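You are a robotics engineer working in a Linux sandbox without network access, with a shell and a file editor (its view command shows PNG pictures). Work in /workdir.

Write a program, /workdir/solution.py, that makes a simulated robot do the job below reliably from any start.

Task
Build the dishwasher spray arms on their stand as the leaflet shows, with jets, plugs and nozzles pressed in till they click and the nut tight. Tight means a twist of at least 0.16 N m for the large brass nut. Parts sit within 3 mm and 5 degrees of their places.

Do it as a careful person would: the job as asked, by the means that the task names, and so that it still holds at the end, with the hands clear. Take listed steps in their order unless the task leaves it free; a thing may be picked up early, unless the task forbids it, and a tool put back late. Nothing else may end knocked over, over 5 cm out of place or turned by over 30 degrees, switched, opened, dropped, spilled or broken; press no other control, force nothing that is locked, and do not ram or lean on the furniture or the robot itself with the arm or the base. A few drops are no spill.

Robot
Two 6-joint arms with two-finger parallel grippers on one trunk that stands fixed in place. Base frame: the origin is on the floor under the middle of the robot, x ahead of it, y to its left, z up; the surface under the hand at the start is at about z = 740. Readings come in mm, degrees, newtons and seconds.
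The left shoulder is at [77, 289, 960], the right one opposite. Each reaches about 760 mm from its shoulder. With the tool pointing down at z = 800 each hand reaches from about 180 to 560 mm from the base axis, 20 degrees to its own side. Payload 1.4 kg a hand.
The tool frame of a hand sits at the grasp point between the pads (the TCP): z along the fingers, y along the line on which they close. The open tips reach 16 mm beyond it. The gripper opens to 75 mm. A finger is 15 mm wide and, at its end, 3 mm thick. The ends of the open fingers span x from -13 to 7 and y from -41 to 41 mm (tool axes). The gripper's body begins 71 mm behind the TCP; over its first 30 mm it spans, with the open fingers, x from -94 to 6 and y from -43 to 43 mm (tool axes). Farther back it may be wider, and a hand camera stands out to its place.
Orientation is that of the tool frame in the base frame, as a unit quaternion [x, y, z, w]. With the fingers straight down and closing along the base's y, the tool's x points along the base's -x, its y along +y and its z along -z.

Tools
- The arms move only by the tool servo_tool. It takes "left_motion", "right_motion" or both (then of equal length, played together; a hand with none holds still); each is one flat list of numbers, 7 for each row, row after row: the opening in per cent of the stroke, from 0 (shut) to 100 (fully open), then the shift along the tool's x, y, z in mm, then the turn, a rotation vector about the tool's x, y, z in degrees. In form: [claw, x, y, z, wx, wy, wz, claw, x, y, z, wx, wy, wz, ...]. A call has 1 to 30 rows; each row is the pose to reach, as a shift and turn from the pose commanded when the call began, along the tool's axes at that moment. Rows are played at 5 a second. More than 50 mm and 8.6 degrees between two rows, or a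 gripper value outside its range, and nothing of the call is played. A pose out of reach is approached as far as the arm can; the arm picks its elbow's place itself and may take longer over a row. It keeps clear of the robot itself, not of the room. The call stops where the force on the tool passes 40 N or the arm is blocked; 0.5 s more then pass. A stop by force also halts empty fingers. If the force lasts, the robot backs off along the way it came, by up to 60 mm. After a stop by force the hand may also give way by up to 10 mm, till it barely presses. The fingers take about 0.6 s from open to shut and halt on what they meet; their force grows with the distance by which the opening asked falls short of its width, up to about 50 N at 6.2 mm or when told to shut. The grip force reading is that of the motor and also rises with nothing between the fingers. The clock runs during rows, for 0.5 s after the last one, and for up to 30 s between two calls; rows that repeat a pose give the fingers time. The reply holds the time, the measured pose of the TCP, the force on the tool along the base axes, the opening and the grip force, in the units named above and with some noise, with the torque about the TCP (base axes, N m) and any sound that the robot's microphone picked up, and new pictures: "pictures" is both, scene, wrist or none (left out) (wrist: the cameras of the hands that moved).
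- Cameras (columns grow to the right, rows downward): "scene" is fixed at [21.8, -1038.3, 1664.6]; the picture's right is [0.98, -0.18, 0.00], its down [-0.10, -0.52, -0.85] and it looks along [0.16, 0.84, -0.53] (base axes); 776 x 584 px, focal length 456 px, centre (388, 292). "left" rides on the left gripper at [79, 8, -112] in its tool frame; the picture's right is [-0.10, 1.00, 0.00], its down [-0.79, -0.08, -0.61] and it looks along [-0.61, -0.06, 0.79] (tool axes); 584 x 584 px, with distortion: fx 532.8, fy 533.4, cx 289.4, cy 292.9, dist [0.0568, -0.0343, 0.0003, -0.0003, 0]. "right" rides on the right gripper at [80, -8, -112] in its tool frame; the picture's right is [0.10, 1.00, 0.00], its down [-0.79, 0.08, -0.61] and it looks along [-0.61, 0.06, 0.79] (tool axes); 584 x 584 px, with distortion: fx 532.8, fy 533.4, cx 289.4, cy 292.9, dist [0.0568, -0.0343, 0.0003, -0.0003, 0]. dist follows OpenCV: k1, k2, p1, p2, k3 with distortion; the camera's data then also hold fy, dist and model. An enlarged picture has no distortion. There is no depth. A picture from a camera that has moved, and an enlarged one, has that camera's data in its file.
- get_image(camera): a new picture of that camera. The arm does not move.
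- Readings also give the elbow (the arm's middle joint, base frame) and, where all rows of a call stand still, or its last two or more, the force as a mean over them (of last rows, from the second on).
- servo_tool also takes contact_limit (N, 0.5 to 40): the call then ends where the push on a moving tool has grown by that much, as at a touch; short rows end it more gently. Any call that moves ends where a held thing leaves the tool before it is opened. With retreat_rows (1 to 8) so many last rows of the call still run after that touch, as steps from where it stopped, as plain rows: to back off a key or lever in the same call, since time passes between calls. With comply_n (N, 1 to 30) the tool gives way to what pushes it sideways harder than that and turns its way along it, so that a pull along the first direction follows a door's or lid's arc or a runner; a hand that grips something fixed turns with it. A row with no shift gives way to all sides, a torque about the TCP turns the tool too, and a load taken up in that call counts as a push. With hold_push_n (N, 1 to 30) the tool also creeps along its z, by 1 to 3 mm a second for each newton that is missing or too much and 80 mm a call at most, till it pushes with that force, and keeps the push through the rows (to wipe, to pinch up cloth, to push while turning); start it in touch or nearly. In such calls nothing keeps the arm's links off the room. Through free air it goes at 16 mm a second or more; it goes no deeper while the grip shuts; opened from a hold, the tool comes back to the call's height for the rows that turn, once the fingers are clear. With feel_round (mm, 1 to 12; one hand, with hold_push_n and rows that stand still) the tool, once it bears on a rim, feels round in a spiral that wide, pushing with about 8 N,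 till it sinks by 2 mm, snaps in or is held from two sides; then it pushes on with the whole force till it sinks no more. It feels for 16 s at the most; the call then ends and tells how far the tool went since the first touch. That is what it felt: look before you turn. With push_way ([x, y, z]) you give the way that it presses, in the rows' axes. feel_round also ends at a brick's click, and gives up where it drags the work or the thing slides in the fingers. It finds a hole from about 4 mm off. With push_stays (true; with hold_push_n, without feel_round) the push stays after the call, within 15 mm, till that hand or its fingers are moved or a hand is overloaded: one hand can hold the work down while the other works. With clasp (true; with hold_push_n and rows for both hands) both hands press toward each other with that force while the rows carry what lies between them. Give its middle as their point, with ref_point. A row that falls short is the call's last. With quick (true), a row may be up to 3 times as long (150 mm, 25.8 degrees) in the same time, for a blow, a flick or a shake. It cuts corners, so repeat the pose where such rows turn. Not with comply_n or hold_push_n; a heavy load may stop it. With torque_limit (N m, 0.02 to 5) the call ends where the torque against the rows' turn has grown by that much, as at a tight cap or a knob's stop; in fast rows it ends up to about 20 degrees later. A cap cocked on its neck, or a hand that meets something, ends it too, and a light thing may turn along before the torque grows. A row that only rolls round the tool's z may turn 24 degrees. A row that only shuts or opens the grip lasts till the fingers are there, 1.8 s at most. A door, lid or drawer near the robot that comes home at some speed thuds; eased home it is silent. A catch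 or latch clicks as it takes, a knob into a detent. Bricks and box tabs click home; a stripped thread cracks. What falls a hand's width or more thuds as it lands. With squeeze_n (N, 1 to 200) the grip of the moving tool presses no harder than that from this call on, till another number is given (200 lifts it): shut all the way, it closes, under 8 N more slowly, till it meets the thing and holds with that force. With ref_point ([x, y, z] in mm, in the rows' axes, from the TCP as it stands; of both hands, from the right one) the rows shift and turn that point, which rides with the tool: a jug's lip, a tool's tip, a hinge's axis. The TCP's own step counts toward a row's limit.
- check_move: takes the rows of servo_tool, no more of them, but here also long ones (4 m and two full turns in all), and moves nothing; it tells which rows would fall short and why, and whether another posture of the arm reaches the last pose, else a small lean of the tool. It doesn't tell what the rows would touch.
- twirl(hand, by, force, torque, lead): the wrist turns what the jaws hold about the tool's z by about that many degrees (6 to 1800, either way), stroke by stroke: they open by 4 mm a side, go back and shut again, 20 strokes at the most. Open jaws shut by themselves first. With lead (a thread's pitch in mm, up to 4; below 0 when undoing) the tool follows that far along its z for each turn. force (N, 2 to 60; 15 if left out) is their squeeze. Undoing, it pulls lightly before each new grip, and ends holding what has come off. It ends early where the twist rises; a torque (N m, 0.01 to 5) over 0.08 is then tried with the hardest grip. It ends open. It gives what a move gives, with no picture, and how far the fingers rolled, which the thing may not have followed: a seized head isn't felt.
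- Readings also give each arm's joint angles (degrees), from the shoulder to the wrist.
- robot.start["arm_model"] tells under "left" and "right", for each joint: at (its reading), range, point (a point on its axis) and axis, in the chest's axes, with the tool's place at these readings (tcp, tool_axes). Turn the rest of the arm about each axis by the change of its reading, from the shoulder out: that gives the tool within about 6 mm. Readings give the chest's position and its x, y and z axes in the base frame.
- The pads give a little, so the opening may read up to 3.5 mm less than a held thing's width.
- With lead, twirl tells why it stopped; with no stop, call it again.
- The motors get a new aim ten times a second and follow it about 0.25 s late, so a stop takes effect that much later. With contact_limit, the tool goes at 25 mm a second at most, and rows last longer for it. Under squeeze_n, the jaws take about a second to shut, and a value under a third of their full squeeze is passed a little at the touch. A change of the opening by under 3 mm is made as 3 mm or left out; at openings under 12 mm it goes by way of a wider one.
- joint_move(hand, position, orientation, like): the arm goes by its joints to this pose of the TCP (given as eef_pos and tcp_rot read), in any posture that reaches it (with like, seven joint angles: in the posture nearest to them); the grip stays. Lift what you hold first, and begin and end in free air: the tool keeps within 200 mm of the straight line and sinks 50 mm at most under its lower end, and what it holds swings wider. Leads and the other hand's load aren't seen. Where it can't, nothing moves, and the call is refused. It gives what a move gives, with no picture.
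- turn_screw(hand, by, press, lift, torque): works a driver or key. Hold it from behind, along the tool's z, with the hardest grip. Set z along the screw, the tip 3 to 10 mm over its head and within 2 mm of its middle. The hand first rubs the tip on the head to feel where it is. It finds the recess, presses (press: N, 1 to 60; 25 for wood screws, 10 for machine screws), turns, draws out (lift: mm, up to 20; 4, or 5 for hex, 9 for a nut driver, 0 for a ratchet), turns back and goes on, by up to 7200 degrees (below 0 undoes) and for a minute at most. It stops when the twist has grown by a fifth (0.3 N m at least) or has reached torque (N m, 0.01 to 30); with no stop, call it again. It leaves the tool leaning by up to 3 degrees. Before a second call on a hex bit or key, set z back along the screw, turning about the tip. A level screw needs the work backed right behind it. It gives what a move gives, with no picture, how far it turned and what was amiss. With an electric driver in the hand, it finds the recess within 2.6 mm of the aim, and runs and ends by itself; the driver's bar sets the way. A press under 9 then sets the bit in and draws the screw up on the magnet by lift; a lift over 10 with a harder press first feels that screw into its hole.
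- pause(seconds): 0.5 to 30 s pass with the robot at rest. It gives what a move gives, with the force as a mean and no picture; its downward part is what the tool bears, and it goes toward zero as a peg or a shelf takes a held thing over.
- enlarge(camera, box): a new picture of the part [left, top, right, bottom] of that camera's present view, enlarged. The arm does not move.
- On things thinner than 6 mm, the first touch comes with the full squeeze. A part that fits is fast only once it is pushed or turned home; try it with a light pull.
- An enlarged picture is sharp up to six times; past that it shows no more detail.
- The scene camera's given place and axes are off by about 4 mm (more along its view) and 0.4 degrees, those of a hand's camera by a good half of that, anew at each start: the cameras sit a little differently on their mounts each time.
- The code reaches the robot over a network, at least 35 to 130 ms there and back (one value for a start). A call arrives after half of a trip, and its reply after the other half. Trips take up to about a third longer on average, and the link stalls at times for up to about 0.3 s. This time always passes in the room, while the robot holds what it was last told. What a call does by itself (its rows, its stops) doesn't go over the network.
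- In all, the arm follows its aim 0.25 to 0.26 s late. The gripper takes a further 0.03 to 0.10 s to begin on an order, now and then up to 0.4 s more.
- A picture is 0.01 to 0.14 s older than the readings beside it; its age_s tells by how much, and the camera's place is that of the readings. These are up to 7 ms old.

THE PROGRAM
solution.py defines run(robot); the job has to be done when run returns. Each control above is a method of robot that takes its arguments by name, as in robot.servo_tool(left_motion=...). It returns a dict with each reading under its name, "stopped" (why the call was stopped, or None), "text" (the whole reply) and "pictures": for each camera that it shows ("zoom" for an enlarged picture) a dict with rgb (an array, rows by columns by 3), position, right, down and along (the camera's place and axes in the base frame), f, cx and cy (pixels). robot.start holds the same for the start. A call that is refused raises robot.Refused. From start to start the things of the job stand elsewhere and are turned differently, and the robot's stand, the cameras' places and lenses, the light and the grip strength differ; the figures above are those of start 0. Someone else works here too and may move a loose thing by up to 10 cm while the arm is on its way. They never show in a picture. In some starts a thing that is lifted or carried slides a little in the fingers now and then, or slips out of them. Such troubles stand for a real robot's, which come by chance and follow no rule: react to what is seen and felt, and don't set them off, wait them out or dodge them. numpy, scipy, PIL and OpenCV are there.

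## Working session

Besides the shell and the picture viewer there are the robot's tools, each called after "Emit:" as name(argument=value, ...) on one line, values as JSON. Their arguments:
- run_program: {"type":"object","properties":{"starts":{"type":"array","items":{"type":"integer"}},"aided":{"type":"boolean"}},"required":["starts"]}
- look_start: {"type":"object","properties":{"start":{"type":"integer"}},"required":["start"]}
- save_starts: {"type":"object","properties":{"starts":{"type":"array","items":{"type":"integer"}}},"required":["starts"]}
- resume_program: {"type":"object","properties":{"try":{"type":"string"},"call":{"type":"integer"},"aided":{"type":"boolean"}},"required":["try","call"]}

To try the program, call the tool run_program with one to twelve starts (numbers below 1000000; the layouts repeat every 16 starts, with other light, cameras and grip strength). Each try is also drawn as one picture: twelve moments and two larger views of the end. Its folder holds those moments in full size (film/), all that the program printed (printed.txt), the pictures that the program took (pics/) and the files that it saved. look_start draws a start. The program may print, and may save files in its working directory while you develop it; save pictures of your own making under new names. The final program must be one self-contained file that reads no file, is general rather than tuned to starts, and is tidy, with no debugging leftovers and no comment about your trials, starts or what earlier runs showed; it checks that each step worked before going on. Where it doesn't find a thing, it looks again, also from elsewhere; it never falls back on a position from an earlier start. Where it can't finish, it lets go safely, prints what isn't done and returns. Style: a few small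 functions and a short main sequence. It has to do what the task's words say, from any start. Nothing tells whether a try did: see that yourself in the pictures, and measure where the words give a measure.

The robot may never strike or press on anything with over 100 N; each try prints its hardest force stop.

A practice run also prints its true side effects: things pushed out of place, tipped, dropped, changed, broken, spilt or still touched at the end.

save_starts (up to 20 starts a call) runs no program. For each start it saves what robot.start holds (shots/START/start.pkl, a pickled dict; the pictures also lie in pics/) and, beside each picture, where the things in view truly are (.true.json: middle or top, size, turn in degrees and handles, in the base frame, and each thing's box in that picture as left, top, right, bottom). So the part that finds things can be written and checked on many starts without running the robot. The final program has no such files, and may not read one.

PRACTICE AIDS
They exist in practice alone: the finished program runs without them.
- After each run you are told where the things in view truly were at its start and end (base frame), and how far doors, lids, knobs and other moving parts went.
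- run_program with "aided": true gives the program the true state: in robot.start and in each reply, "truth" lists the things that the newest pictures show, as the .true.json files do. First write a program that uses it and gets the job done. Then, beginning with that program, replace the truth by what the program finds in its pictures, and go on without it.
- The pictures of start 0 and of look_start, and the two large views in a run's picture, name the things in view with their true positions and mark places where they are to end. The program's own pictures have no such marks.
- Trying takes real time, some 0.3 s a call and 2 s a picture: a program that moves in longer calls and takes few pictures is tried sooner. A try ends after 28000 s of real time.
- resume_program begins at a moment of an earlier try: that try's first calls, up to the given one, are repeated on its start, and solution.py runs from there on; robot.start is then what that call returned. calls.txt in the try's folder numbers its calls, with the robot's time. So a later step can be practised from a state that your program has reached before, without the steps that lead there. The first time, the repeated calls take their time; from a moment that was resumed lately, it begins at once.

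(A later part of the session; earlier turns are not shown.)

View /workdir/v/m.png

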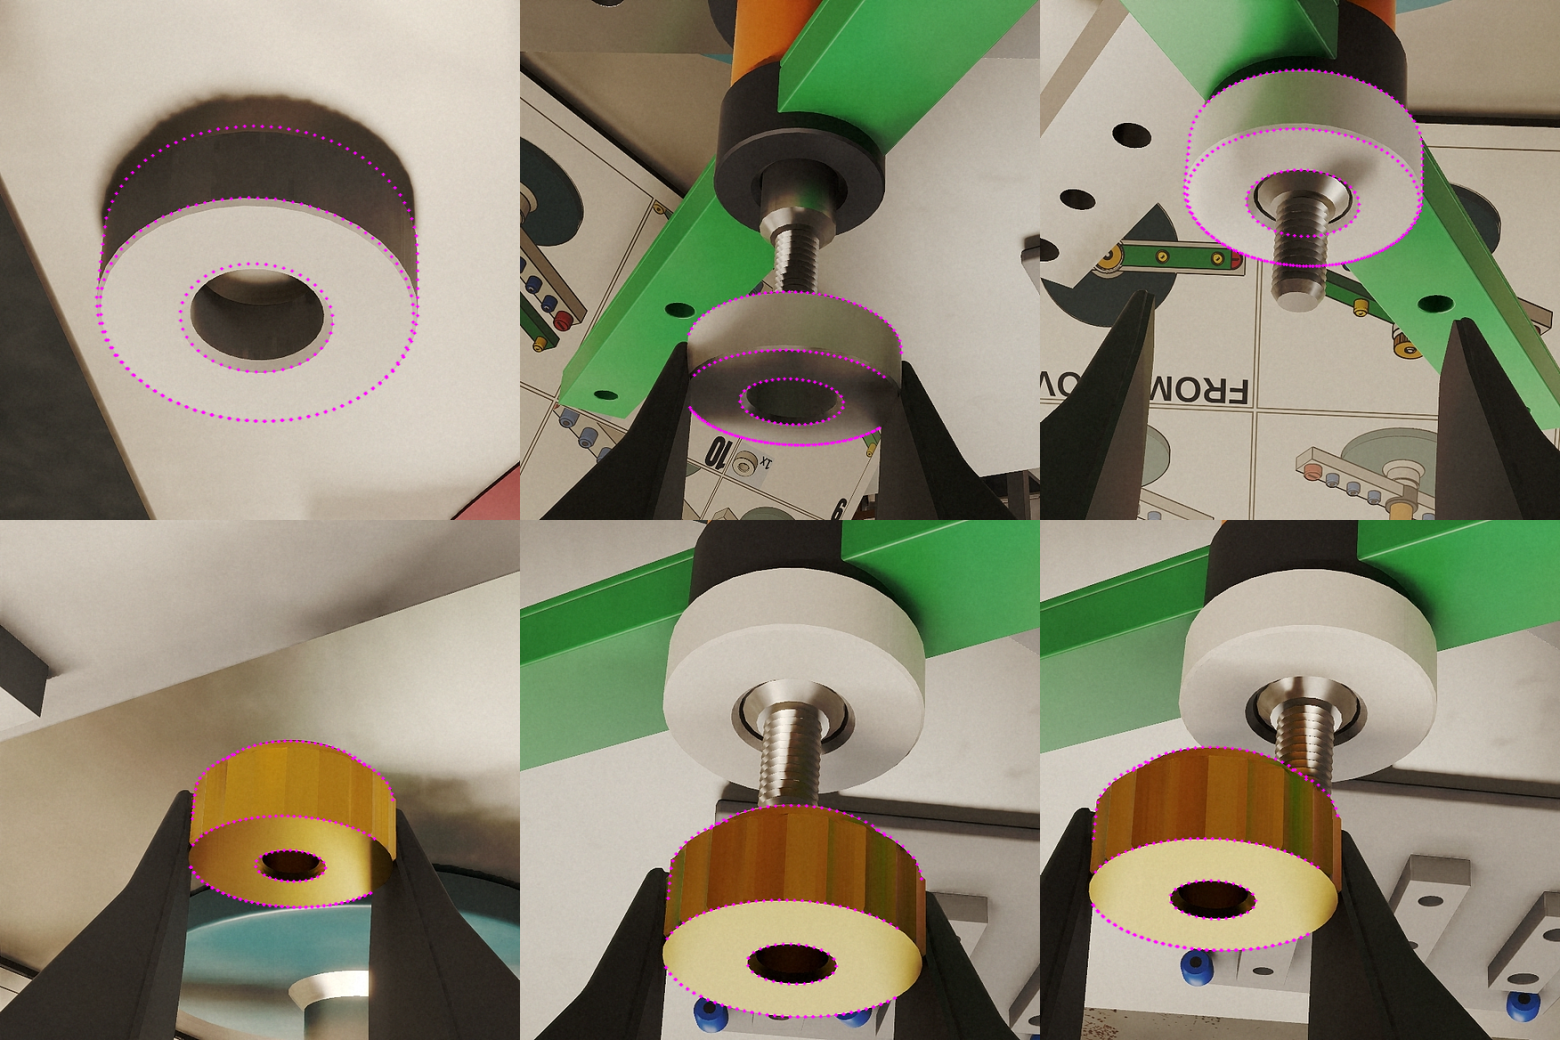

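```bash
cd /workdir; wc -l src/*.py; cat mk.sh; cat src/a_core.py
```

```text
  335 src/a_core.py
  135 src/b_view.py
  223 src/c_fit.py
   95 src/d_world.py
  126 src/e_skill.py
   72 src/x1.py
   53 src/x2.py
   25 src/x3.py
   21 src/x4.py
   38 src/x5.py
   84 src/x6.py
   22 src/x7.py
   30 src/x8.py
   55 src/x9.py
   76 src/z_dev.py
 1390 total
#!/bin/bash
cd /workdir; cat src/[a-w]_*.py src/z_dev.py $(for x in "$@"; do echo src/$x.py; done) > solution.py; python -m py_compile solution.py
"""Builds the dishwasher spray arms on their stand, in the order of the leaflet.

Lengths are in mm, angles in radians, and poses are 4 x 4 matrices in the base frame.
"""
import itertools

import cv2
import numpy as np
from scipy.spatial.transform import Rotation

DEG = np.pi / 180
UP = np.array([0.0, 0.0, 1.0])
TABLE = 740.0


class Trouble(Exception):
    """A step did not work out."""


# ---------------------------------------------------------------- geometry

def norm(v):
    return np.linalg.norm(v, axis=-1)


def unit(v):
    v = np.asarray(v, float)
    return v / np.maximum(norm(v), 1e-9)[..., None]


def flat(v):
    return np.array([v[0], v[1], 0.0])


def heading(angle):
    return np.array([np.cos(angle), np.sin(angle), 0.0])


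def bearing(v):
    return np.arctan2(v[1], v[0])


def between(a, b):
    return np.arccos(np.clip(unit(a) @ unit(b), -1, 1))


def pose(position=(0, 0, 0), axes=np.eye(3)):
    T = np.eye(4)
    T[:3, :3], T[:3, 3] = axes, position
    return T


def turn(axis, angle):
    T, i, j = np.eye(4), (axis + 1) % 3, (axis + 2) % 3
    T[i, i] = T[j, j] = np.cos(angle)
    T[j, i], T[i, j] = np.sin(angle), -np.sin(angle)
    return T


def twist(v):
    return pose(v[:3], cv2.Rodrigues(np.array(v[3:6], float))[0])


def rotvec(T):
    return Rotation.from_matrix(T[:3, :3]).as_rotvec()


def inverse(T):
    return pose(-T[:3, :3].T @ T[:3, 3], T[:3, :3].T)


def carry(T, points):
    return np.asarray(points, float) @ T[:3, :3].T + T[:3, 3]


def frame(position, z, x=(1, 0.01, 0.02)):
    """The pose with this z axis, and with its x axis as near to x as can be."""
    z = unit(z)
    y = unit(np.cross(z, x))
    return pose(position, np.column_stack([np.cross(y, z), y, z]))


def leaning(azimuth, lean, side=0.0):
    """Tool axes for fingers that point down and lean out toward the azimuth, camera behind."""
    return turn(2, azimuth) @ turn(0, side) @ turn(1, np.pi - lean)


def placed(axes, point, target):
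    """The tool pose with these axes that brings a point of the tool to the target."""
    return pose(target - axes[:3, :3] @ point, axes[:3, :3])


def solve_squares(errors, x, outlier, rounds=5):
    """Least squares that give little weight to errors beyond `outlier`."""
    for _ in range(rounds):
        now = errors(x)
        weights = (1 + (now / outlier) ** 2) ** -0.5
        J = np.array([errors(x + nudge) - now for nudge in np.eye(len(x)) * 1e-4]).T / 1e-4
        x = x - np.linalg.lstsq(J * weights[:, None], now * weights, rcond=None)[0]
    errors(x)
    return x


# ---------------------------------------------------------------- the arms

JOINT_AXES = (2, 1, 1, 1, 2, 0)
LINKS = (pose((20, 0, 0)), pose((0, 0, 264)), pose((245, 0, 60)), pose((74, 0, 0)), pose(),
         pose((166.3, 0, -44)) @ turn(1, np.pi / 2))
LIMITS = np.array([[-110, -60, -50, -82, -80, -113], [110, 100, 76, 82, 80, 113]]) * DEG
STIFFNESS = np.array([80, 80, 80, 10, 10, 10]) * 1000.0     # N mm per radian
SAG = np.array([0, 0.1, 0, 0.39, 0.42, 0.09]) * DEG / 100   # unread bending for each mm of the hand's lever
PLAY = np.array([0.195, 0.085, 0.035, 0.14, 0.19, 0.09]) * DEG
TIP = np.array([7.0, 0.0, 13.7])                            # corner of the shut fingertips
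STROKE = 75.0


def links(base, q):
    """The frames of the six joints and of the tool."""
    frames = [pose(base)]
    for axis, angle, link in zip(JOINT_AXES, q, LINKS):
        frames.append(frames[-1] @ turn(axis, angle) @ link)
    return frames


def joints_for(base, T):
    """The joint angles that give this tool pose; None where it is too far away."""
    wrist = carry(T, (-44, 0, -166.3)) - base
    yaw = bearing(wrist)
    R = turn(2, -yaw) @ T
    side, pitch = np.arcsin(np.clip(R[1, 2], -1, 1)), np.arctan2(-R[2, 2], R[0, 2])
    rest = (turn(1, pitch) @ turn(2, side)).T @ R
    r, z = norm(wrist[:2]) - 20 - 74 * np.cos(pitch), wrist[2] + 74 * np.sin(pitch)
    upper, fore = 264, np.hypot(245, 60)
    cosine = (r * r + z * z - upper ** 2 - fore ** 2) / (2 * upper * fore)
    if abs(cosine) > 1:
        return None
    bend = np.arccos(cosine)
    shoulder = np.arctan2(r, z) - np.arctan2(fore * np.sin(bend), upper + fore * cosine)
    elbow = bend - np.arctan2(245, 60)
    return np.array([yaw, shoulder, elbow, pitch - shoulder - elbow, side, np.arctan2(rest[2, 1], rest[1, 1])])


def camera_pose(picture):
    return frame(picture["position"], picture["along"], picture["right"])


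class Hand:
    """One arm, steered joint by joint, so that the joints' friction can be made up for."""

    def __init__(self, robot, name):
        self.robot, self.name, self.side = robot, name, 1 if name == "left" else -1
        model = robot.start["arm_model"][name]
        chest = np.array(robot.start["chest position"]) * UP
        self.origin = self.base = flat(model["point"][0]) + chest.round(-1)
        axes = np.array(model["tool_axes"])
        tool = frame(np.array(model["tcp"]) + self.base * UP, axes[2], axes[0])
        self.given_mount = inverse(tool) @ camera_pose(robot.start["pictures"][name])
        self.mount, self.lens = self.given_mount, robot.start["pictures"][name]
        self.offsets = np.zeros(6)          # true joint angles less their readings
        self.slack = np.zeros(6)            # where each joint lies in its play, from -1 to 1
        self.friction = np.ones((2, 6))     # learnt factors on the dead bands, backward and forward
        self.gap, self.squeeze, self.sounds, self.load = STROKE, 200, "", None
        self.read = None
        self.take(robot.start)
        self.aim = self.read.copy()

    def take(self, reply):
        a = np.array(reply[self.name + "_joint angles"]) * DEG
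        q = np.array([-self.side * a[0], a[1], a[3] - np.pi / 2, a[4],
                      self.side * (a[5] - np.pi / 2), -self.side * a[6]])
        miss = reply[self.name + "_eef_pos"] - links(self.origin, q)[-1][:3, 3]
        J = self.jacobian(q)[:3]
        read = q + J.T @ np.linalg.solve(J @ J.T + 5000 * np.eye(3), miss)
        if self.read is not None:
            self.slack = np.clip(self.slack - (read - self.read) / PLAY, -1, 1)
        self.read, self.opening, self.reply = read, reply[self.name + "_opening"], reply

    def bend(self, read, slack):
        """What the hand's weight and the gears' play add to the joints' readings."""
        levers = -self.jacobian(read, (-35, 0, -105))[2]
        loaded = np.tanh(levers / 23) * (0, 0, 0, 0.8, 0.8, 0.8)
        return SAG * levers + PLAY * (loaded + (1 - abs(loaded)) * slack)

    @property
    def q(self):
        return self.read + self.offsets + self.bend(self.read, self.slack)

    def pose(self, q=None):
        return links(self.base, self.q if q is None else q)[-1]

    def where(self, point):
        return carry(self.pose(), point)

    def jacobian(self, q, point=(0, 0, 0)):
        frames = np.array(links(self.base, q))
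        axes = frames[np.arange(6), :3, JOINT_AXES]
        return np.vstack([np.cross(axes, carry(frames[6], point) - frames[:6, :3, 3]).T, axes.T])

    def solve(self, T, margin=0.0):
        q = joints_for(self.base, T)
        if q is not None and np.all(q >= LIMITS[0] + margin) and np.all(q <= LIMITS[1] - margin):
            return q
        return None

    def band(self, q, ways):
        """How far the aim has to lead each joint before it moves the given way."""
        reach = norm((links(self.base, q)[3][:3, 3] - self.base)[:2])
        width = np.array([0.33, 0.25 + 0.0036 * reach, 0.95, 1.2, 1.0, 0.75]) * DEG
        return ways * width * np.where(ways > 0, self.friction[1], self.friction[0])

    def play(self, aims, pace=44):
        """Sends the motors along these aims (as joint readings)."""
        poses = [self.pose(self.aim)]
        for start, end in zip([self.aim] + list(aims), aims):
            step = inverse(poses[-1]) @ self.pose(end)
            count = int(max(norm(step[:3, 3]) / pace, norm(rotvec(step)) / (7.8 * DEG))) + 1
            poses += [self.pose(start + (end - start) * (i + 1) / count) for i in range(count)]
        for first in range(0, len(poses) - 1, 30):
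            rows = []
            for T in poses[first + 1:first + 31]:
                step = inverse(poses[first]) @ T
                rows += [self.gap / STROKE * 100, *step[:3, 3], *rotvec(step) / DEG]
            reply = self.robot.servo_tool(**{self.name + "_motion": [float(x) for x in rows]}, squeeze_n=self.squeeze)
            self.take(reply)
            self.sounds += str(reply.get("heard", ""))
            if reply["stopped"]:
                self.aim = self.read.copy()
                raise Trouble(f"the {self.name} arm was stopped: {reply['stopped']}")
        self.aim = np.array(aims[-1])

    def follow(self, path, lead=0.9):
        """Moves along a list of true joint angles, with the aim led by the friction."""
        before, slack, ways, aims = self.q, self.slack, np.zeros(6), []
        for start, end in zip([before] + list(path), path):
            ways = np.where(abs(end - start) > 0.06 * DEG, np.sign(end - start), ways)
            slack = np.clip(slack - (end - start) / (0.2 * DEG), -1, 1)
            aims.append(end - self.offsets - self.bend(end - self.offsets, slack) + lead * self.band(end, ways))
        self.play(aims + aims[-1:])
        self.slack = np.where(np.ptp([before, *path], axis=0) > 1.5 * DEG, slack, self.slack)
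        if len(path) > 2:
            lag = (self.aim - self.read) / (self.band(self.q, ways) + 1e-9)
            for j in np.nonzero((ways * (path[-1] - path[max(-5, -len(path))]) > 1.5 * DEG) & (abs(lag - 1) < 0.6))[0]:
                self.friction[int(ways[j] > 0), j] *= 1 + 0.15 * (lag[j] - 1)

    def sweep(self, goal, start=None, pace=40):
        """A path that is straight in the joints and eases out at its end."""
        start = self.q if start is None else start
        speeds = self.jacobian((start + goal) / 2) @ (goal - start)
        count = int(max(norm(speeds[:3]) / pace, norm(speeds[3:]) / (7 * DEG))) + 1
        shares = [*np.arange(1, count) / count, 1 - 0.4 / count, 1 - 0.1 / count, 1]
        return [start + (goal - start) * share for share in shares]

    def line(self, T, start=None, pace=12):
        """A path on which the tool goes straight to this pose; None if it cannot."""
        begin = self.pose(start)
        step, spin = T[:3, 3] - begin[:3, 3], rotvec(inverse(begin) @ T)
        count = int(max(norm(step) / pace, norm(spin) / (5 * DEG))) + 2
        path = [self.solve(pose(step * share) @ begin @ twist([0, 0, 0, *spin * share]), -3 * DEG)
                for share in np.arange(1, count + 1) / count]
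        return None if any(q is None for q in path) else path

    def slide(self, shift, pace=12):
        path = self.line(pose(shift) @ self.pose(), pace=pace)
        if path is None:
            raise Trouble("out of reach")
        self.follow(path)

    def grip(self, gap, squeeze=None, rows=5):
        self.gap, self.squeeze = min(gap, STROKE), squeeze or self.squeeze
        self.play([self.read.copy()] * rows)

    def arc(self, point):
        """The way in which a point of the tool sinks when only the shoulder turns."""
        return unit(self.jacobian(self.q, point)[:3, 1])

    def settle(self, T, point, within=0.5, free=None, slack=2.0, angle=1.5 * DEG, tries=10):
        """Creeps till a point of the tool is where T puts it, moving as few joints as will do.

        Along the direction `free` the point may be off by `slack`. Gives the distance that is left.
        """
        weights = np.diag([1.0] * 3 + [0.6 * within / angle] * 3)
        if free is not None:
            weights[:3, :3] -= (1 - 0.7 * within / slack) * np.outer(free, free)
        choices = np.array(list(itertools.product((0, 1), repeat=6))[1:])
        pushing = np.zeros(6)
        for attempt in range(tries + 1):
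            now = self.pose()
            miss = weights @ np.r_[carry(T, point) - carry(now, point), rotvec(T @ inverse(now))]
            if max(norm(miss[:3]), 0.6 * norm(miss[3:])) < within or attempt == tries:
                return norm(miss[:3])
            J = weights @ self.jacobian(self.q, point)
            masked = J * choices[:, None, :]
            steps = np.linalg.pinv(masked) @ miss * choices
            scatter = (norm(J.T) * np.where(pushing, 0.07, 0.12) * DEG) ** 2
            step = steps[np.argmin(norm(miss - steps @ J.T) ** 2 + choices @ scatter)]
            ways, before = np.sign(step), self.read
            step += self.bend(before, self.slack) - self.bend(before, np.where(ways, -ways, self.slack))
            fresh = before + 0.8 * (step + self.band(self.q, ways))
            onward = self.aim + ways * np.maximum(0.8 * abs(step), 0.09 * DEG)
            lead = np.where(ways == pushing, onward, fresh) - before
            resting = np.clip(self.aim - before, *(self.band(self.q, np.full(6, s * 0.4)) for s in (-1, 1)))
            bound = abs(step) + 1.7 * abs(self.band(self.q, ways))
            self.play([before + np.where(ways == 0, resting, np.clip(lead, -bound, bound))])
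            pushing = ways

    def sink(self, point, depth):
        """Lowers a point of the tool by the shoulder alone, with a force of a few newtons at most."""
        start, lever = self.read, -self.jacobian(self.q, point)[2, 1]
        shoulder = np.eye(6)[1]
        lead = self.band(self.q, shoulder)
        self.play([start + lead * 0.8] + [start + lead + shoulder * depth / lever * s for s in (0.4, 0.7, 1, 1)])

    def push(self, point, force, travel=1.0, rows=4):
        """Presses with this force at a point of the tool, which may move on by `travel`."""
        J = self.jacobian(self.q, point)
        step = np.linalg.solve(J, np.r_[unit(force), 0, 0, 0])
        lead = self.band(self.q, np.clip(step / (0.03 * DEG), -1, 1)) * 0.7 + step * travel
        goal = self.read + lead + J[:3].T @ force / STIFFNESS
        self.play([self.aim + (goal - self.aim) * min(1, (i + 1) / rows) for i in range(rows + 1)])

    def picture(self, box=None):
        if box is None:
            return View(self, self.robot.get_image(camera=self.name)["pictures"][self.name])
        return View(self, self.robot.enlarge(camera=self.name, box=[int(x) for x in box])["pictures"]["zoom"])

    def close_up(self, points):
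        """An enlarged picture that shows these points."""
        local = carry(inverse(self.pose() @ self.mount), points)
        pixels = local[:, :2] / np.maximum(local[:, 2:], 1) * self.lens["f"] + (self.lens["cx"], self.lens["cy"])
        size = self.lens["rgb"].shape[0]
        half = np.clip(np.ptp(pixels, axis=0).max() / 2, size / 11, size / 2 - 1)
        middle = np.clip((pixels.min(0) + pixels.max(0)) / 2, half, size - half)
        return self.picture([*(middle - half), *(middle + half)])
```

```bash
cd /workdir; cat src/b_view.py; cat src/c_fit.py
```

```text
# ---------------------------------------------------------------- pictures

FINGER = np.array([(x, y, z) for x, z, thick in ((7, 14, 3.5), (-4.5, 15, 3.5), (7, -15, 9), (-35, -15, 9))
                   for y in (0, thick)])
FINGER_ROOT = np.array([(x, y, z) for x, z, thick in ((7, -15, 9), (-35, -15, 9), (7, -60, 27), (-80, -60, 27))
                        for y in (0, thick)])
PALM = np.array([(x, y, z) for x in (8, -94) for y in (-90, 90) for z in (-62, -75)])


class View:
    """A picture of a hand's camera, without distortion, and the pose that it was taken from."""

    def __init__(self, hand, picture):
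        self.hand, self.opening = hand, hand.opening
        self.rgb = np.ascontiguousarray(picture["rgb"])
        self.focal = np.array([picture["f"], picture.get("fy", picture["f"])])
        self.centre = np.array([picture["cx"], picture["cy"]]) - 0.5
        if "dist" in picture:
            K = np.vstack([np.column_stack([np.diag(self.focal), self.centre]), UP])
            maps = cv2.initUndistortRectifyMap(K, np.array(picture["dist"], float), None, K, self.rgb.shape[1::-1], 5)
            self.rgb = cv2.remap(self.rgb, *maps, cv2.INTER_LINEAR, borderMode=cv2.BORDER_REPLICATE)
        self.smooth = cv2.GaussianBlur(np.float32(self.rgb), (0, 0), 0.8)
        read = joints_for(hand.origin, camera_pose(picture) @ inverse(hand.given_mount))
        hand.read = hand.read if read is None else read
        self.read = hand.read + hand.bend(hand.read, hand.slack)
        self.locate()
        self.free = np.ones(self.rgb.shape[:2], np.uint8)
        for part, side in itertools.product((FINGER, FINGER_ROOT, PALM), (-1, 1)):
            self.fill(self.free, carry(self.tool, (part + (0, self.opening / 2, 0)) * (1, side, 1)), 0)

    def locate(self):
        self.tool = self.hand.pose(self.read + self.hand.offsets)
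        self.camera = self.tool @ self.hand.mount
        self.eye = self.camera[:3, 3]

    def pixels(self, points):
        local = (points - self.eye) @ self.camera[:3, :3]
        return local[..., :2] / np.maximum(local[..., 2:], 1) * self.focal + self.centre

    def rays(self, pixels):
        xy = (np.asarray(pixels, float) - self.centre) / self.focal
        return unit(np.concatenate([xy, np.ones_like(xy[..., :1])], -1) @ self.camera[:3, :3].T)

    def on_plane(self, pixels, height, normal=UP):
        rays = self.rays(pixels)
        return self.eye + rays * ((height - self.eye @ normal) / (rays @ normal))[..., None]

    def scale(self, point):
        """Pixels to the millimetre at this point."""
        return self.focal[0] / max((point - self.eye) @ self.camera[:3, 2], 1)

    def fill(self, image, points, value):
        hull = cv2.convexHull((np.clip(self.pixels(points), -9000, 9000) * 8).astype(np.int32))
        cv2.fillConvexPoly(image, hull, value, shift=3)

    def shows(self, points):
        return sample(self.free, self.pixels(points), cv2.INTER_NEAREST) > 0


def sample(image, pixels, mode=cv2.INTER_LINEAR):
    """The image's values at an array of pixel positions; zero outside the image."""
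    shape = pixels.shape[:-1]
    grid = np.float32(pixels).reshape(-1, shape[-1] if shape else 1, 2)
    return cv2.remap(image, grid, None, mode).reshape(shape + image.shape[2:])


# ---------------------------------------------------------------- calibration

def fingertips(views):
    """Where the two open fingertips show, from pictures with different backgrounds."""
    grey = np.median([view.rgb.mean(2) for view in views], axis=0).astype(np.float32)
    view, steps, tips = views[0], np.arange(-30, 30, 0.25), []
    corners = np.array([TIP + (0, side * (view.opening / 2 + 0.9), 0) for side in (-1, 1)])
    for guess in view.pixels(carry(view.tool, corners)):
        window = sample(grey, guess + np.dstack(np.meshgrid(steps, steps)))
        dark = window < (np.median(window[:60]) + np.percentile(window[-30:], 10)) / 2
        labels = cv2.connectedComponents(dark.astype(np.uint8))[1]
        rows, columns = np.nonzero(labels == np.bincount(labels[-1], dark[-1]).argmax())
        tips.append(guess + (steps[columns[rows < rows.min() + 12]].mean(), steps[rows.min()]))
    return corners, (np.array(tips) - view.centre) / view.focal


def shared_features(views):
    """For pairs of pictures, the pixels at which they show the same spots of one flat thing."""
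    sift, pairs = cv2.SIFT_create(1200), []
    found = [sift.detectAndCompute(view.rgb, cv2.erode(view.free, np.ones((15, 15)))) for view in views]
    for i, j in itertools.combinations(range(len(views)), 2):
        if min(len(found[i][0]), len(found[j][0])) < 30:
            continue
        matches = [a for a, b in cv2.BFMatcher().knnMatch(found[i][1], found[j][1], 2) if a.distance < 0.75 * b.distance]
        if len(matches) >= 25:
            a = np.array([found[i][0][m.queryIdx].pt for m in matches]) - 0.25
            b = np.array([found[j][0][m.trainIdx].pt for m in matches]) - 0.25
            good = np.nonzero(cv2.findHomography(a, b, cv2.RANSAC, 1.2)[1].ravel())[0]
            if len(good) >= 25:
                good = good[::len(good) // 25]
                pairs.append((views[i], a[good], views[j], b[good]))
    return pairs


def calibrate(hands, views):
    """Fits the joints' offsets and the cameras' mounts to pictures of the leaflet.

    Gives the leaflet's plane (distance, normal) and the spots that were seen on it.
    """
    tips = [fingertips([view for view in views if view.hand is hand]) for hand in hands]
    pairs = shared_features(views)
    if any(sum(hand in (a.hand, b.hand) for a, _, b, _ in pairs) < 4 for hand in hands):
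        raise Trouble("the leaflet was not seen well enough")
    spread = np.r_[np.array([0.3, 0.3, 0.45, 2.8, 1.3, 2.3]) * DEG, 1.3, 1.8, 2.8, np.array([0.17, 0.12, 0.1]) * DEG, 1, 2, 1]
    middles = [joints_for(hand.origin, pose((430, 220 * hand.side, 800)) @ leaning(0, 0)) for hand in hands]

    def plane(x):
        normal = (turn(2, x[1] * 0.1) @ turn(1, 0.5 + x[0] * 0.1))[:3, 0]
        return normal @ (760, 100, 850) + x[2] * 50, normal

    def errors(x):
        out = [x[3:]]
        for hand, values, q, (corners, seen) in zip(hands, x[3:].reshape(-1, 15) * spread, middles, tips):
            hand.offsets, hand.mount = values[:6], hand.given_mount @ twist(values[6:12])
            drift = hand.pose(q + hand.offsets + hand.bend(q, 0)) - hand.pose(q)
            hand.base = hand.origin - drift[:3, 3] + (1, 0, 1) + values[12:]
            local = carry(inverse(hand.mount), corners)
            out.append((local[:, :2] / local[:, 2:] - seen).ravel() * 800)
        for view in views:
            view.locate()
        weight = np.sqrt(2.5 / len(pairs))
        return np.concatenate(out + [weight * (b.pixels(a.on_plane(at_a, *plane(x))) - at_b).ravel()
                                     for a, at_a, b, at_b in pairs])

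    x = solve_squares(errors, np.zeros(3 + 15 * len(hands)), 10)
    pairs = [(a, at_a, b, at_b) for a, at_a, b, at_b in pairs
             if np.median(norm(b.pixels(a.on_plane(at_a, *plane(x))) - at_b)) < 12]
    x = solve_squares(errors, x, 2)
    return plane(x), np.vstack([a.on_plane(at_a, *plane(x)) for a, at_a, _, _ in pairs])
# ---------------------------------------------------------------- things in pictures

def circle(radius, height, x=0.0, count=36):
    angles = np.arange(count) * 2 * np.pi / count
    return np.column_stack([x + radius * np.cos(angles), radius * np.sin(angles), np.full(count, float(height))])


def turned(*profile):
    return np.vstack([circle(radius, height) for radius, height in profile])


def block(x, y, low, high, middle=0.0):
    return np.array(list(itertools.product((-x, x), (middle - y, middle + y), (low, high))), float)


class Shape:
    """A thing's looks: convex bodies, of which the first `coloured` have its colour, and rims.

    A rim is a loop of points, whether it faces up or down, and "hole" if it is darker inside.
    """

    def __init__(self, name, colour, bodies, rims=(), coloured=9, width=None, holes=()):
        self.name, self.colour, self.bodies, self.rims, self.holes = name, colour, bodies, list(rims), holes
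        self.coloured = coloured if colour else 0
        self.cloud = np.vstack(bodies)
        self.radius = norm(self.cloud[:, :2]).max()
        self.bottom, self.top = self.cloud[:, 2].min(), self.cloud[:, 2].max()
        self.width = width or 2 * self.radius


COLOURS = {"blue": (218, 26, 0.16), "red": (4, 13, 0.28), "yellow": (53, 13, 0.45), "orange": (27, 17, 0.55),
           "brass": (43, 15, 0.45), "green": (128, 38, 0.12), "teal": (180, 40, 0.10)}


def tint(rgb, colour):
    """How well pixels match a colour (hue, its tolerance, least saturation), from 0 to 1."""
    hue, tolerance, least = COLOURS[colour]
    hsv = cv2.cvtColor(np.float32(rgb) + 2, cv2.COLOR_RGB2HSV)
    off = abs((hsv[..., 0] - hue + 180) % 360 - 180)
    saturation = hsv[..., 1] * hsv[..., 2] / (hsv[..., 2] + 8)
    return np.clip(0.5 + np.minimum((saturation / least - 1) * 2, (1 - off / tolerance) * 2), 0, 1)


def edge_points(view, shape, T):
    """Points (in the thing's frame) of the edges that should show, their outward normals, and their kinds."""
    hulls = [body[cv2.convexHull(np.float32(view.pixels(carry(T, body))), returnPoints=False).ravel()]
             for body in shape.bodies]
    eye, scale = carry(inverse(T), view.eye), view.scale(T[:3, 3])
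    loops = [(hull, 0, "outline" if i < shape.coloured else "any") for i, hull in enumerate(hulls)]
    loops += [rim for rim in shape.rims if rim[1] * unit(eye - rim[0].mean(0))[2] > 0.12]
    points, normals, kinds = [], [], []
    for loop, facing, kind in loops:
        loop = np.vstack([loop, loop[:1]])
        corners = view.pixels(carry(T, loop))
        sides = np.diff(corners, axis=0)
        way = np.r_[0, np.cumsum(norm(sides))]
        stops = np.linspace(0, way[-1], int(np.clip(way[-1] / max(scale, 3), 10, 900)), endpoint=False) + 1e-3
        spots = np.column_stack([np.interp(stops, way, c) for c in loop.T])
        pixels = view.pixels(carry(T, spots))
        outward = unit(sides[np.searchsorted(way, stops) - 1] @ [[0, -1], [1, 0]])
        outward *= np.sign(np.sum(outward * (pixels - pixels.mean(0))))
        shown = np.nonzero(sample(view.free, pixels, cv2.INTER_NEAREST))[0]
        spots, pixels, outward = (values[shown[::len(shown) // 120 + 1]] for values in (spots, pixels, outward))
        seen = np.ones(len(spots), bool)
        for hull, body in zip(hulls, shape.bodies):
            above = (body[:, 2].min() + body[:, 2].max()) / 2 - loop[:, 2].mean()
            if len(spots) and (facing * above > 0 if facing else above > -11):
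                polygon = np.float32(view.pixels(carry(T, hull)))
                seen &= [cv2.pointPolygonTest(polygon, tuple(p), False) < 0 for p in pixels + outward * (1 + 0.2 * scale)]
        points.append(spots[seen])
        normals.append(outward[seen])
        kinds += [kind] * seen.sum()
    return np.vstack(points), np.vstack(normals), np.array(kinds)


def find_edges(view, pixels, normals, kinds, colour, reach, least):
    """How far off along its normal each edge really is, and how clear it is (nan where it is hidden)."""
    step = max(reach / 12, 0.5)
    offsets = np.arange(-15, 16) * step
    grid = pixels[:, None] + normals[:, None] * offsets[:, None]
    along = normals[:, None, ::-1] * (1, -1) * max(step, 1)
    strip = np.mean([sample(view.smooth, grid + along * k) for k in (-2, -1, 0, 1, 2)], axis=0)
    free = sample(view.free, grid, cv2.INTER_NEAREST) > 0
    slope = (strip[:, 4:] + strip[:, 3:-1] - strip[:, 1:-3] - strip[:, :-4]) / 2
    strength = norm(slope)
    gate = np.where((kinds == "hole")[:, None], slope.sum(2) > 0, 1.0)
    if colour:
        match = np.pad(tint(strip, colour), ((0, 0), (2, 2)), "edge")
        gate = np.where((kinds == "outline")[:, None], np.clip(match[:, :-8] - match[:, 8:], least, 1), gate)
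    peak = (strength[:, 1:-1] >= strength[:, :-2]) & (strength[:, 1:-1] > strength[:, 2:])
    clear = (gate * strength / (strength + 25))[:, 1:-1] * peak * (free[:, :-6] & free[:, 6:])
    index = np.argmax(clear * np.exp(-0.7 * (offsets[3:-3] / reach) ** 2), axis=1)
    rows = np.arange(len(index))
    a, b, c = (strength[rows, index + k] for k in range(3))
    shift = offsets[3:-3][index] + step * np.clip(0.5 * (c - a) / np.maximum(2 * b - a - c, 1e-6), -0.5, 0.5)
    return shift, np.where(free[:, 12] & free[:, 18], clear[rows, index], np.nan)


def fit(views, shape, T, prior, reaches=(3, 2, 1, 0.6, 0.4)):
    """Moves a pose till the thing's edges lie on those of the pictures.

    `prior` gives further errors for a pose. Returns the pose and the share of the edges that were found.
    """
    score = 0
    for reach in reaches:
        found = []
        for view in views:
            points, normals, kinds = edge_points(view, shape, T)
            if len(points) < 8:
                return T, 0.0
            pixels, scale = view.pixels(carry(T, points)), view.scale(T[:3, 3])
            shift, clear = find_edges(view, pixels, normals, kinds, shape.colour, max(reach * scale, 2),
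                                      0.6 if reach < 1 else 0.25 if reach < 2 else 0)
            use = clear > 0.15
            noise = np.hypot(0.2 * reach * scale, 0.5)
            found.append((view, points[use], normals[use] / noise, (pixels + normals * shift[:, None])[use],
                          clear[use], np.isfinite(clear).sum()))

        def misses(T):
            return np.concatenate([np.sum((view.pixels(carry(T, points)) - pixels) * normals, 1)
                                   for view, points, normals, pixels, _, _ in found])

        clear = np.concatenate([f[4] for f in found])
        if len(clear) < 8:
            return T, 0.0
        for robust in (0.2, 1, 1):
            weights = np.sqrt(clear / (1 + robust * misses(T) ** 2))
            errors = np.array([np.r_[misses(S) * weights, prior(S)] for S in [T] + [T @ nudge for nudge in NUDGES]])
            J = (errors[1:] - errors[0]).T / 1e-3
            T = T @ twist(-np.linalg.solve(J.T @ J + np.diag([0.01] * 3 + [1] * 3), J.T @ errors[0]))
        score = np.sum(np.minimum(clear * 2.5, 1) * np.exp(-0.25 * misses(T) ** 2)) / max(sum(f[5] for f in found), 25)
    return T, score


def near(T0, shift, tilt, axes=np.eye(3)):
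    """A prior that keeps a pose near T0, with these spreads (mm, degrees) along the given axes."""
    def errors(T):
        R = T[:3, :3] @ T0[:3, :3].T
        spin = np.array([R[2, 1] - R[1, 2], R[0, 2] - R[2, 0], R[1, 0] - R[0, 1]]) / 2
        return np.r_[(T[:3, 3] - T0[:3, 3]) @ axes / shift, spin @ axes / DEG / tilt]
    return errors


def silhouette(view, shape, T):
    image = np.zeros(view.free.shape, np.uint8)
    for body in shape.bodies[:shape.coloured]:
        view.fill(image, carry(T, body), 1)
    return image


def recognise(view, shape, point):
    """The pose of a coloured part that lies about here, whichever way up, and how well it fits."""
    window = np.zeros(view.free.shape, np.uint8)
    cv2.circle(window, tuple(int(c) for c in view.pixels(point)), int(view.scale(point) * (shape.radius + 14)), 1, -1)
    mask = (tint(view.smooth, shape.colour) > 0.5) & (view.free * window > 0)
    if mask.sum() < 20:
        return pose(point), 0
    middle = view.on_plane(np.argwhere(mask).mean(0)[::-1], point[2])

    def overlap(T):
        inside = silhouette(view, shape, T) * view.free > 0
        return np.sum(inside & mask) / np.sum(inside | mask)

    guesses = [pose(middle) @ turn(2, yaw * DEG) @ turn(1, tilt * DEG) @ pose(-UP * (shape.top + shape.bottom) / 4)
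               for tilt, yaws in ((0, [0]), (180, [0]), (90, range(0, 360, 30)), (60, range(0, 360, 30))) for yaw in yaws]
    fits = [fit([view], shape, T, near(T, (5, 5, 4), (15, 15, 15))) for T in sorted(guesses, key=overlap)[-7:]]
    return max(((T, score * overlap(T) ** 0.5) for T, score in fits), key=lambda found: found[1])


NUDGES = [twist(v) for v in np.eye(6) * 1e-3]


def push_fit(name, colour, head, stem, length, mark):
    bodies = [turned((head, -6), (head, 4), (head - 1.5, 6)),
              turned((stem, -6), (stem, -4.7 - length), (stem - 1, -6 - length))]
    rims = [(circle(head - 1.48, 6), 1, "any"), (circle(head, -6), -1, "any"), (circle(stem - 1, -6 - length), -1, "any")]
    return Shape(name, colour, bodies, rims + [(circle(mark, 6.2), 1, "any")] * (mark > 0))


def sleeve(name, colour, radius, half, bore):
    body = turned((radius - 0.5, -half), (radius, 0.5 - half), (radius, half - 0.5), (radius - 0.5, half))
    return Shape(name, colour, [body], [(circle(r, way * (half - drop)), way, "any")
                                        for r, drop in ((bore, 1), (radius, 0.5)) for way in (-1, 1)])


def spray_arm(name, colour, length, width, half, hub, holes):
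    """Holes are (place along the bar, radius, the part that belongs there)."""
    holes = [(way * x, radius, part) for x, radius, part in holes for way in (-1, 1)]
    face = half - 4
    rims = [(circle(radius, face, x), 1, "hole") for x, radius, _ in holes]
    rims += [(circle(hub, half), 1, "any"), (circle(9, half), 1, "hole"),
             (block(length / 2, width / 2, face, face)[[0, 2, 6, 4]], 1, "any")]
    bodies = [block(length / 2, width / 2, -half, face), turned((hub, -half), (hub, half))]
    return Shape(name, colour, bodies, rims, 1, 2 * hub, [(np.array([x, 0, face]), part) for x, _, part in holes])


def filled(arm, hole, part):
    """The looks of a spray arm with one more part in it."""
    rims = [(loop + hole + UP * 6, 1, kind) for loop, facing, kind in part.rims if facing > 0]
    return Shape(arm.name, arm.colour, arm.bodies + [part.bodies[0] + hole + UP * 6], arm.rims + rims, 1, arm.width,
                 [entry for entry in arm.holes if entry[0][0] != hole[0]])


def board(name, bars):
    """Bars are (place across the board, length, the holes' radius, the holes' places)."""
    rims = [(circle(radius, 20, x) + (0, y, 0), 1, "hole") for y, _, radius, places in bars for x in places]
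    return Shape(name, None, [block(100, 95, 0, 8)] + [block(length / 2, 12, 8, 20, y) for y, length, _, _ in bars], rims)


JET = push_fit("blue jet", "blue", 7.93, 3.97, 9, 2.96)
PLUG = push_fit("red plug", "red", 10.91, 5.95, 9, 0)
NOZZLE = push_fit("yellow nozzle", "yellow", 6.94, 2.98, 8, 1.48)
SPACER = sleeve("orange spacer", "orange", 14, 15, 7.5)
RING = sleeve("white ring", None, 18, 5, 7.5)
NUT = Shape("brass nut", "brass", [turned((16, -4.5), (16, 7.5))],
            [(circle(5.5, 7.5), 1, "hole"), (circle(16, 7.5), 1, "any")])
STAND = Shape("stand", "teal", [turned((77.7, 0), (77.7, 12), (75.7, 14)), turned((20, 20), (20, 40)),
                                turned((6.7, 40), (6.7, 127), (4.7, 130)), turned((3.8, 130), (3.8, 144), (3, 145))],
              [(circle(20, 40), 1, "any"), (circle(26, 14.5), 1, "any")], 1)
WASH_ARM = spray_arm("steel wash arm", None, 300, 34, 11, 20, [(42, 4.4, JET), (74, 4.4, JET), (106, 4.4, JET), (136, 6.3, PLUG)])
RINSE_ARM = spray_arm("green rinse arm", "green", 270, 22, 8, 16, [(60, 3.5, NOZZLE), (120, 3.5, NOZZLE)])
JET_BOARD = board("jet board", [(-55, 80, 6.5, (-25, 25)), (5, 122, 4.7, (-45, 0, 45)), (65, 122, 4.7, (-45, 0, 45))])
NOZZLE_BOARD = board("nozzle board", [(65, 166, 3.8, (-67.5, -22.5, 22.5, 67.5))])
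```

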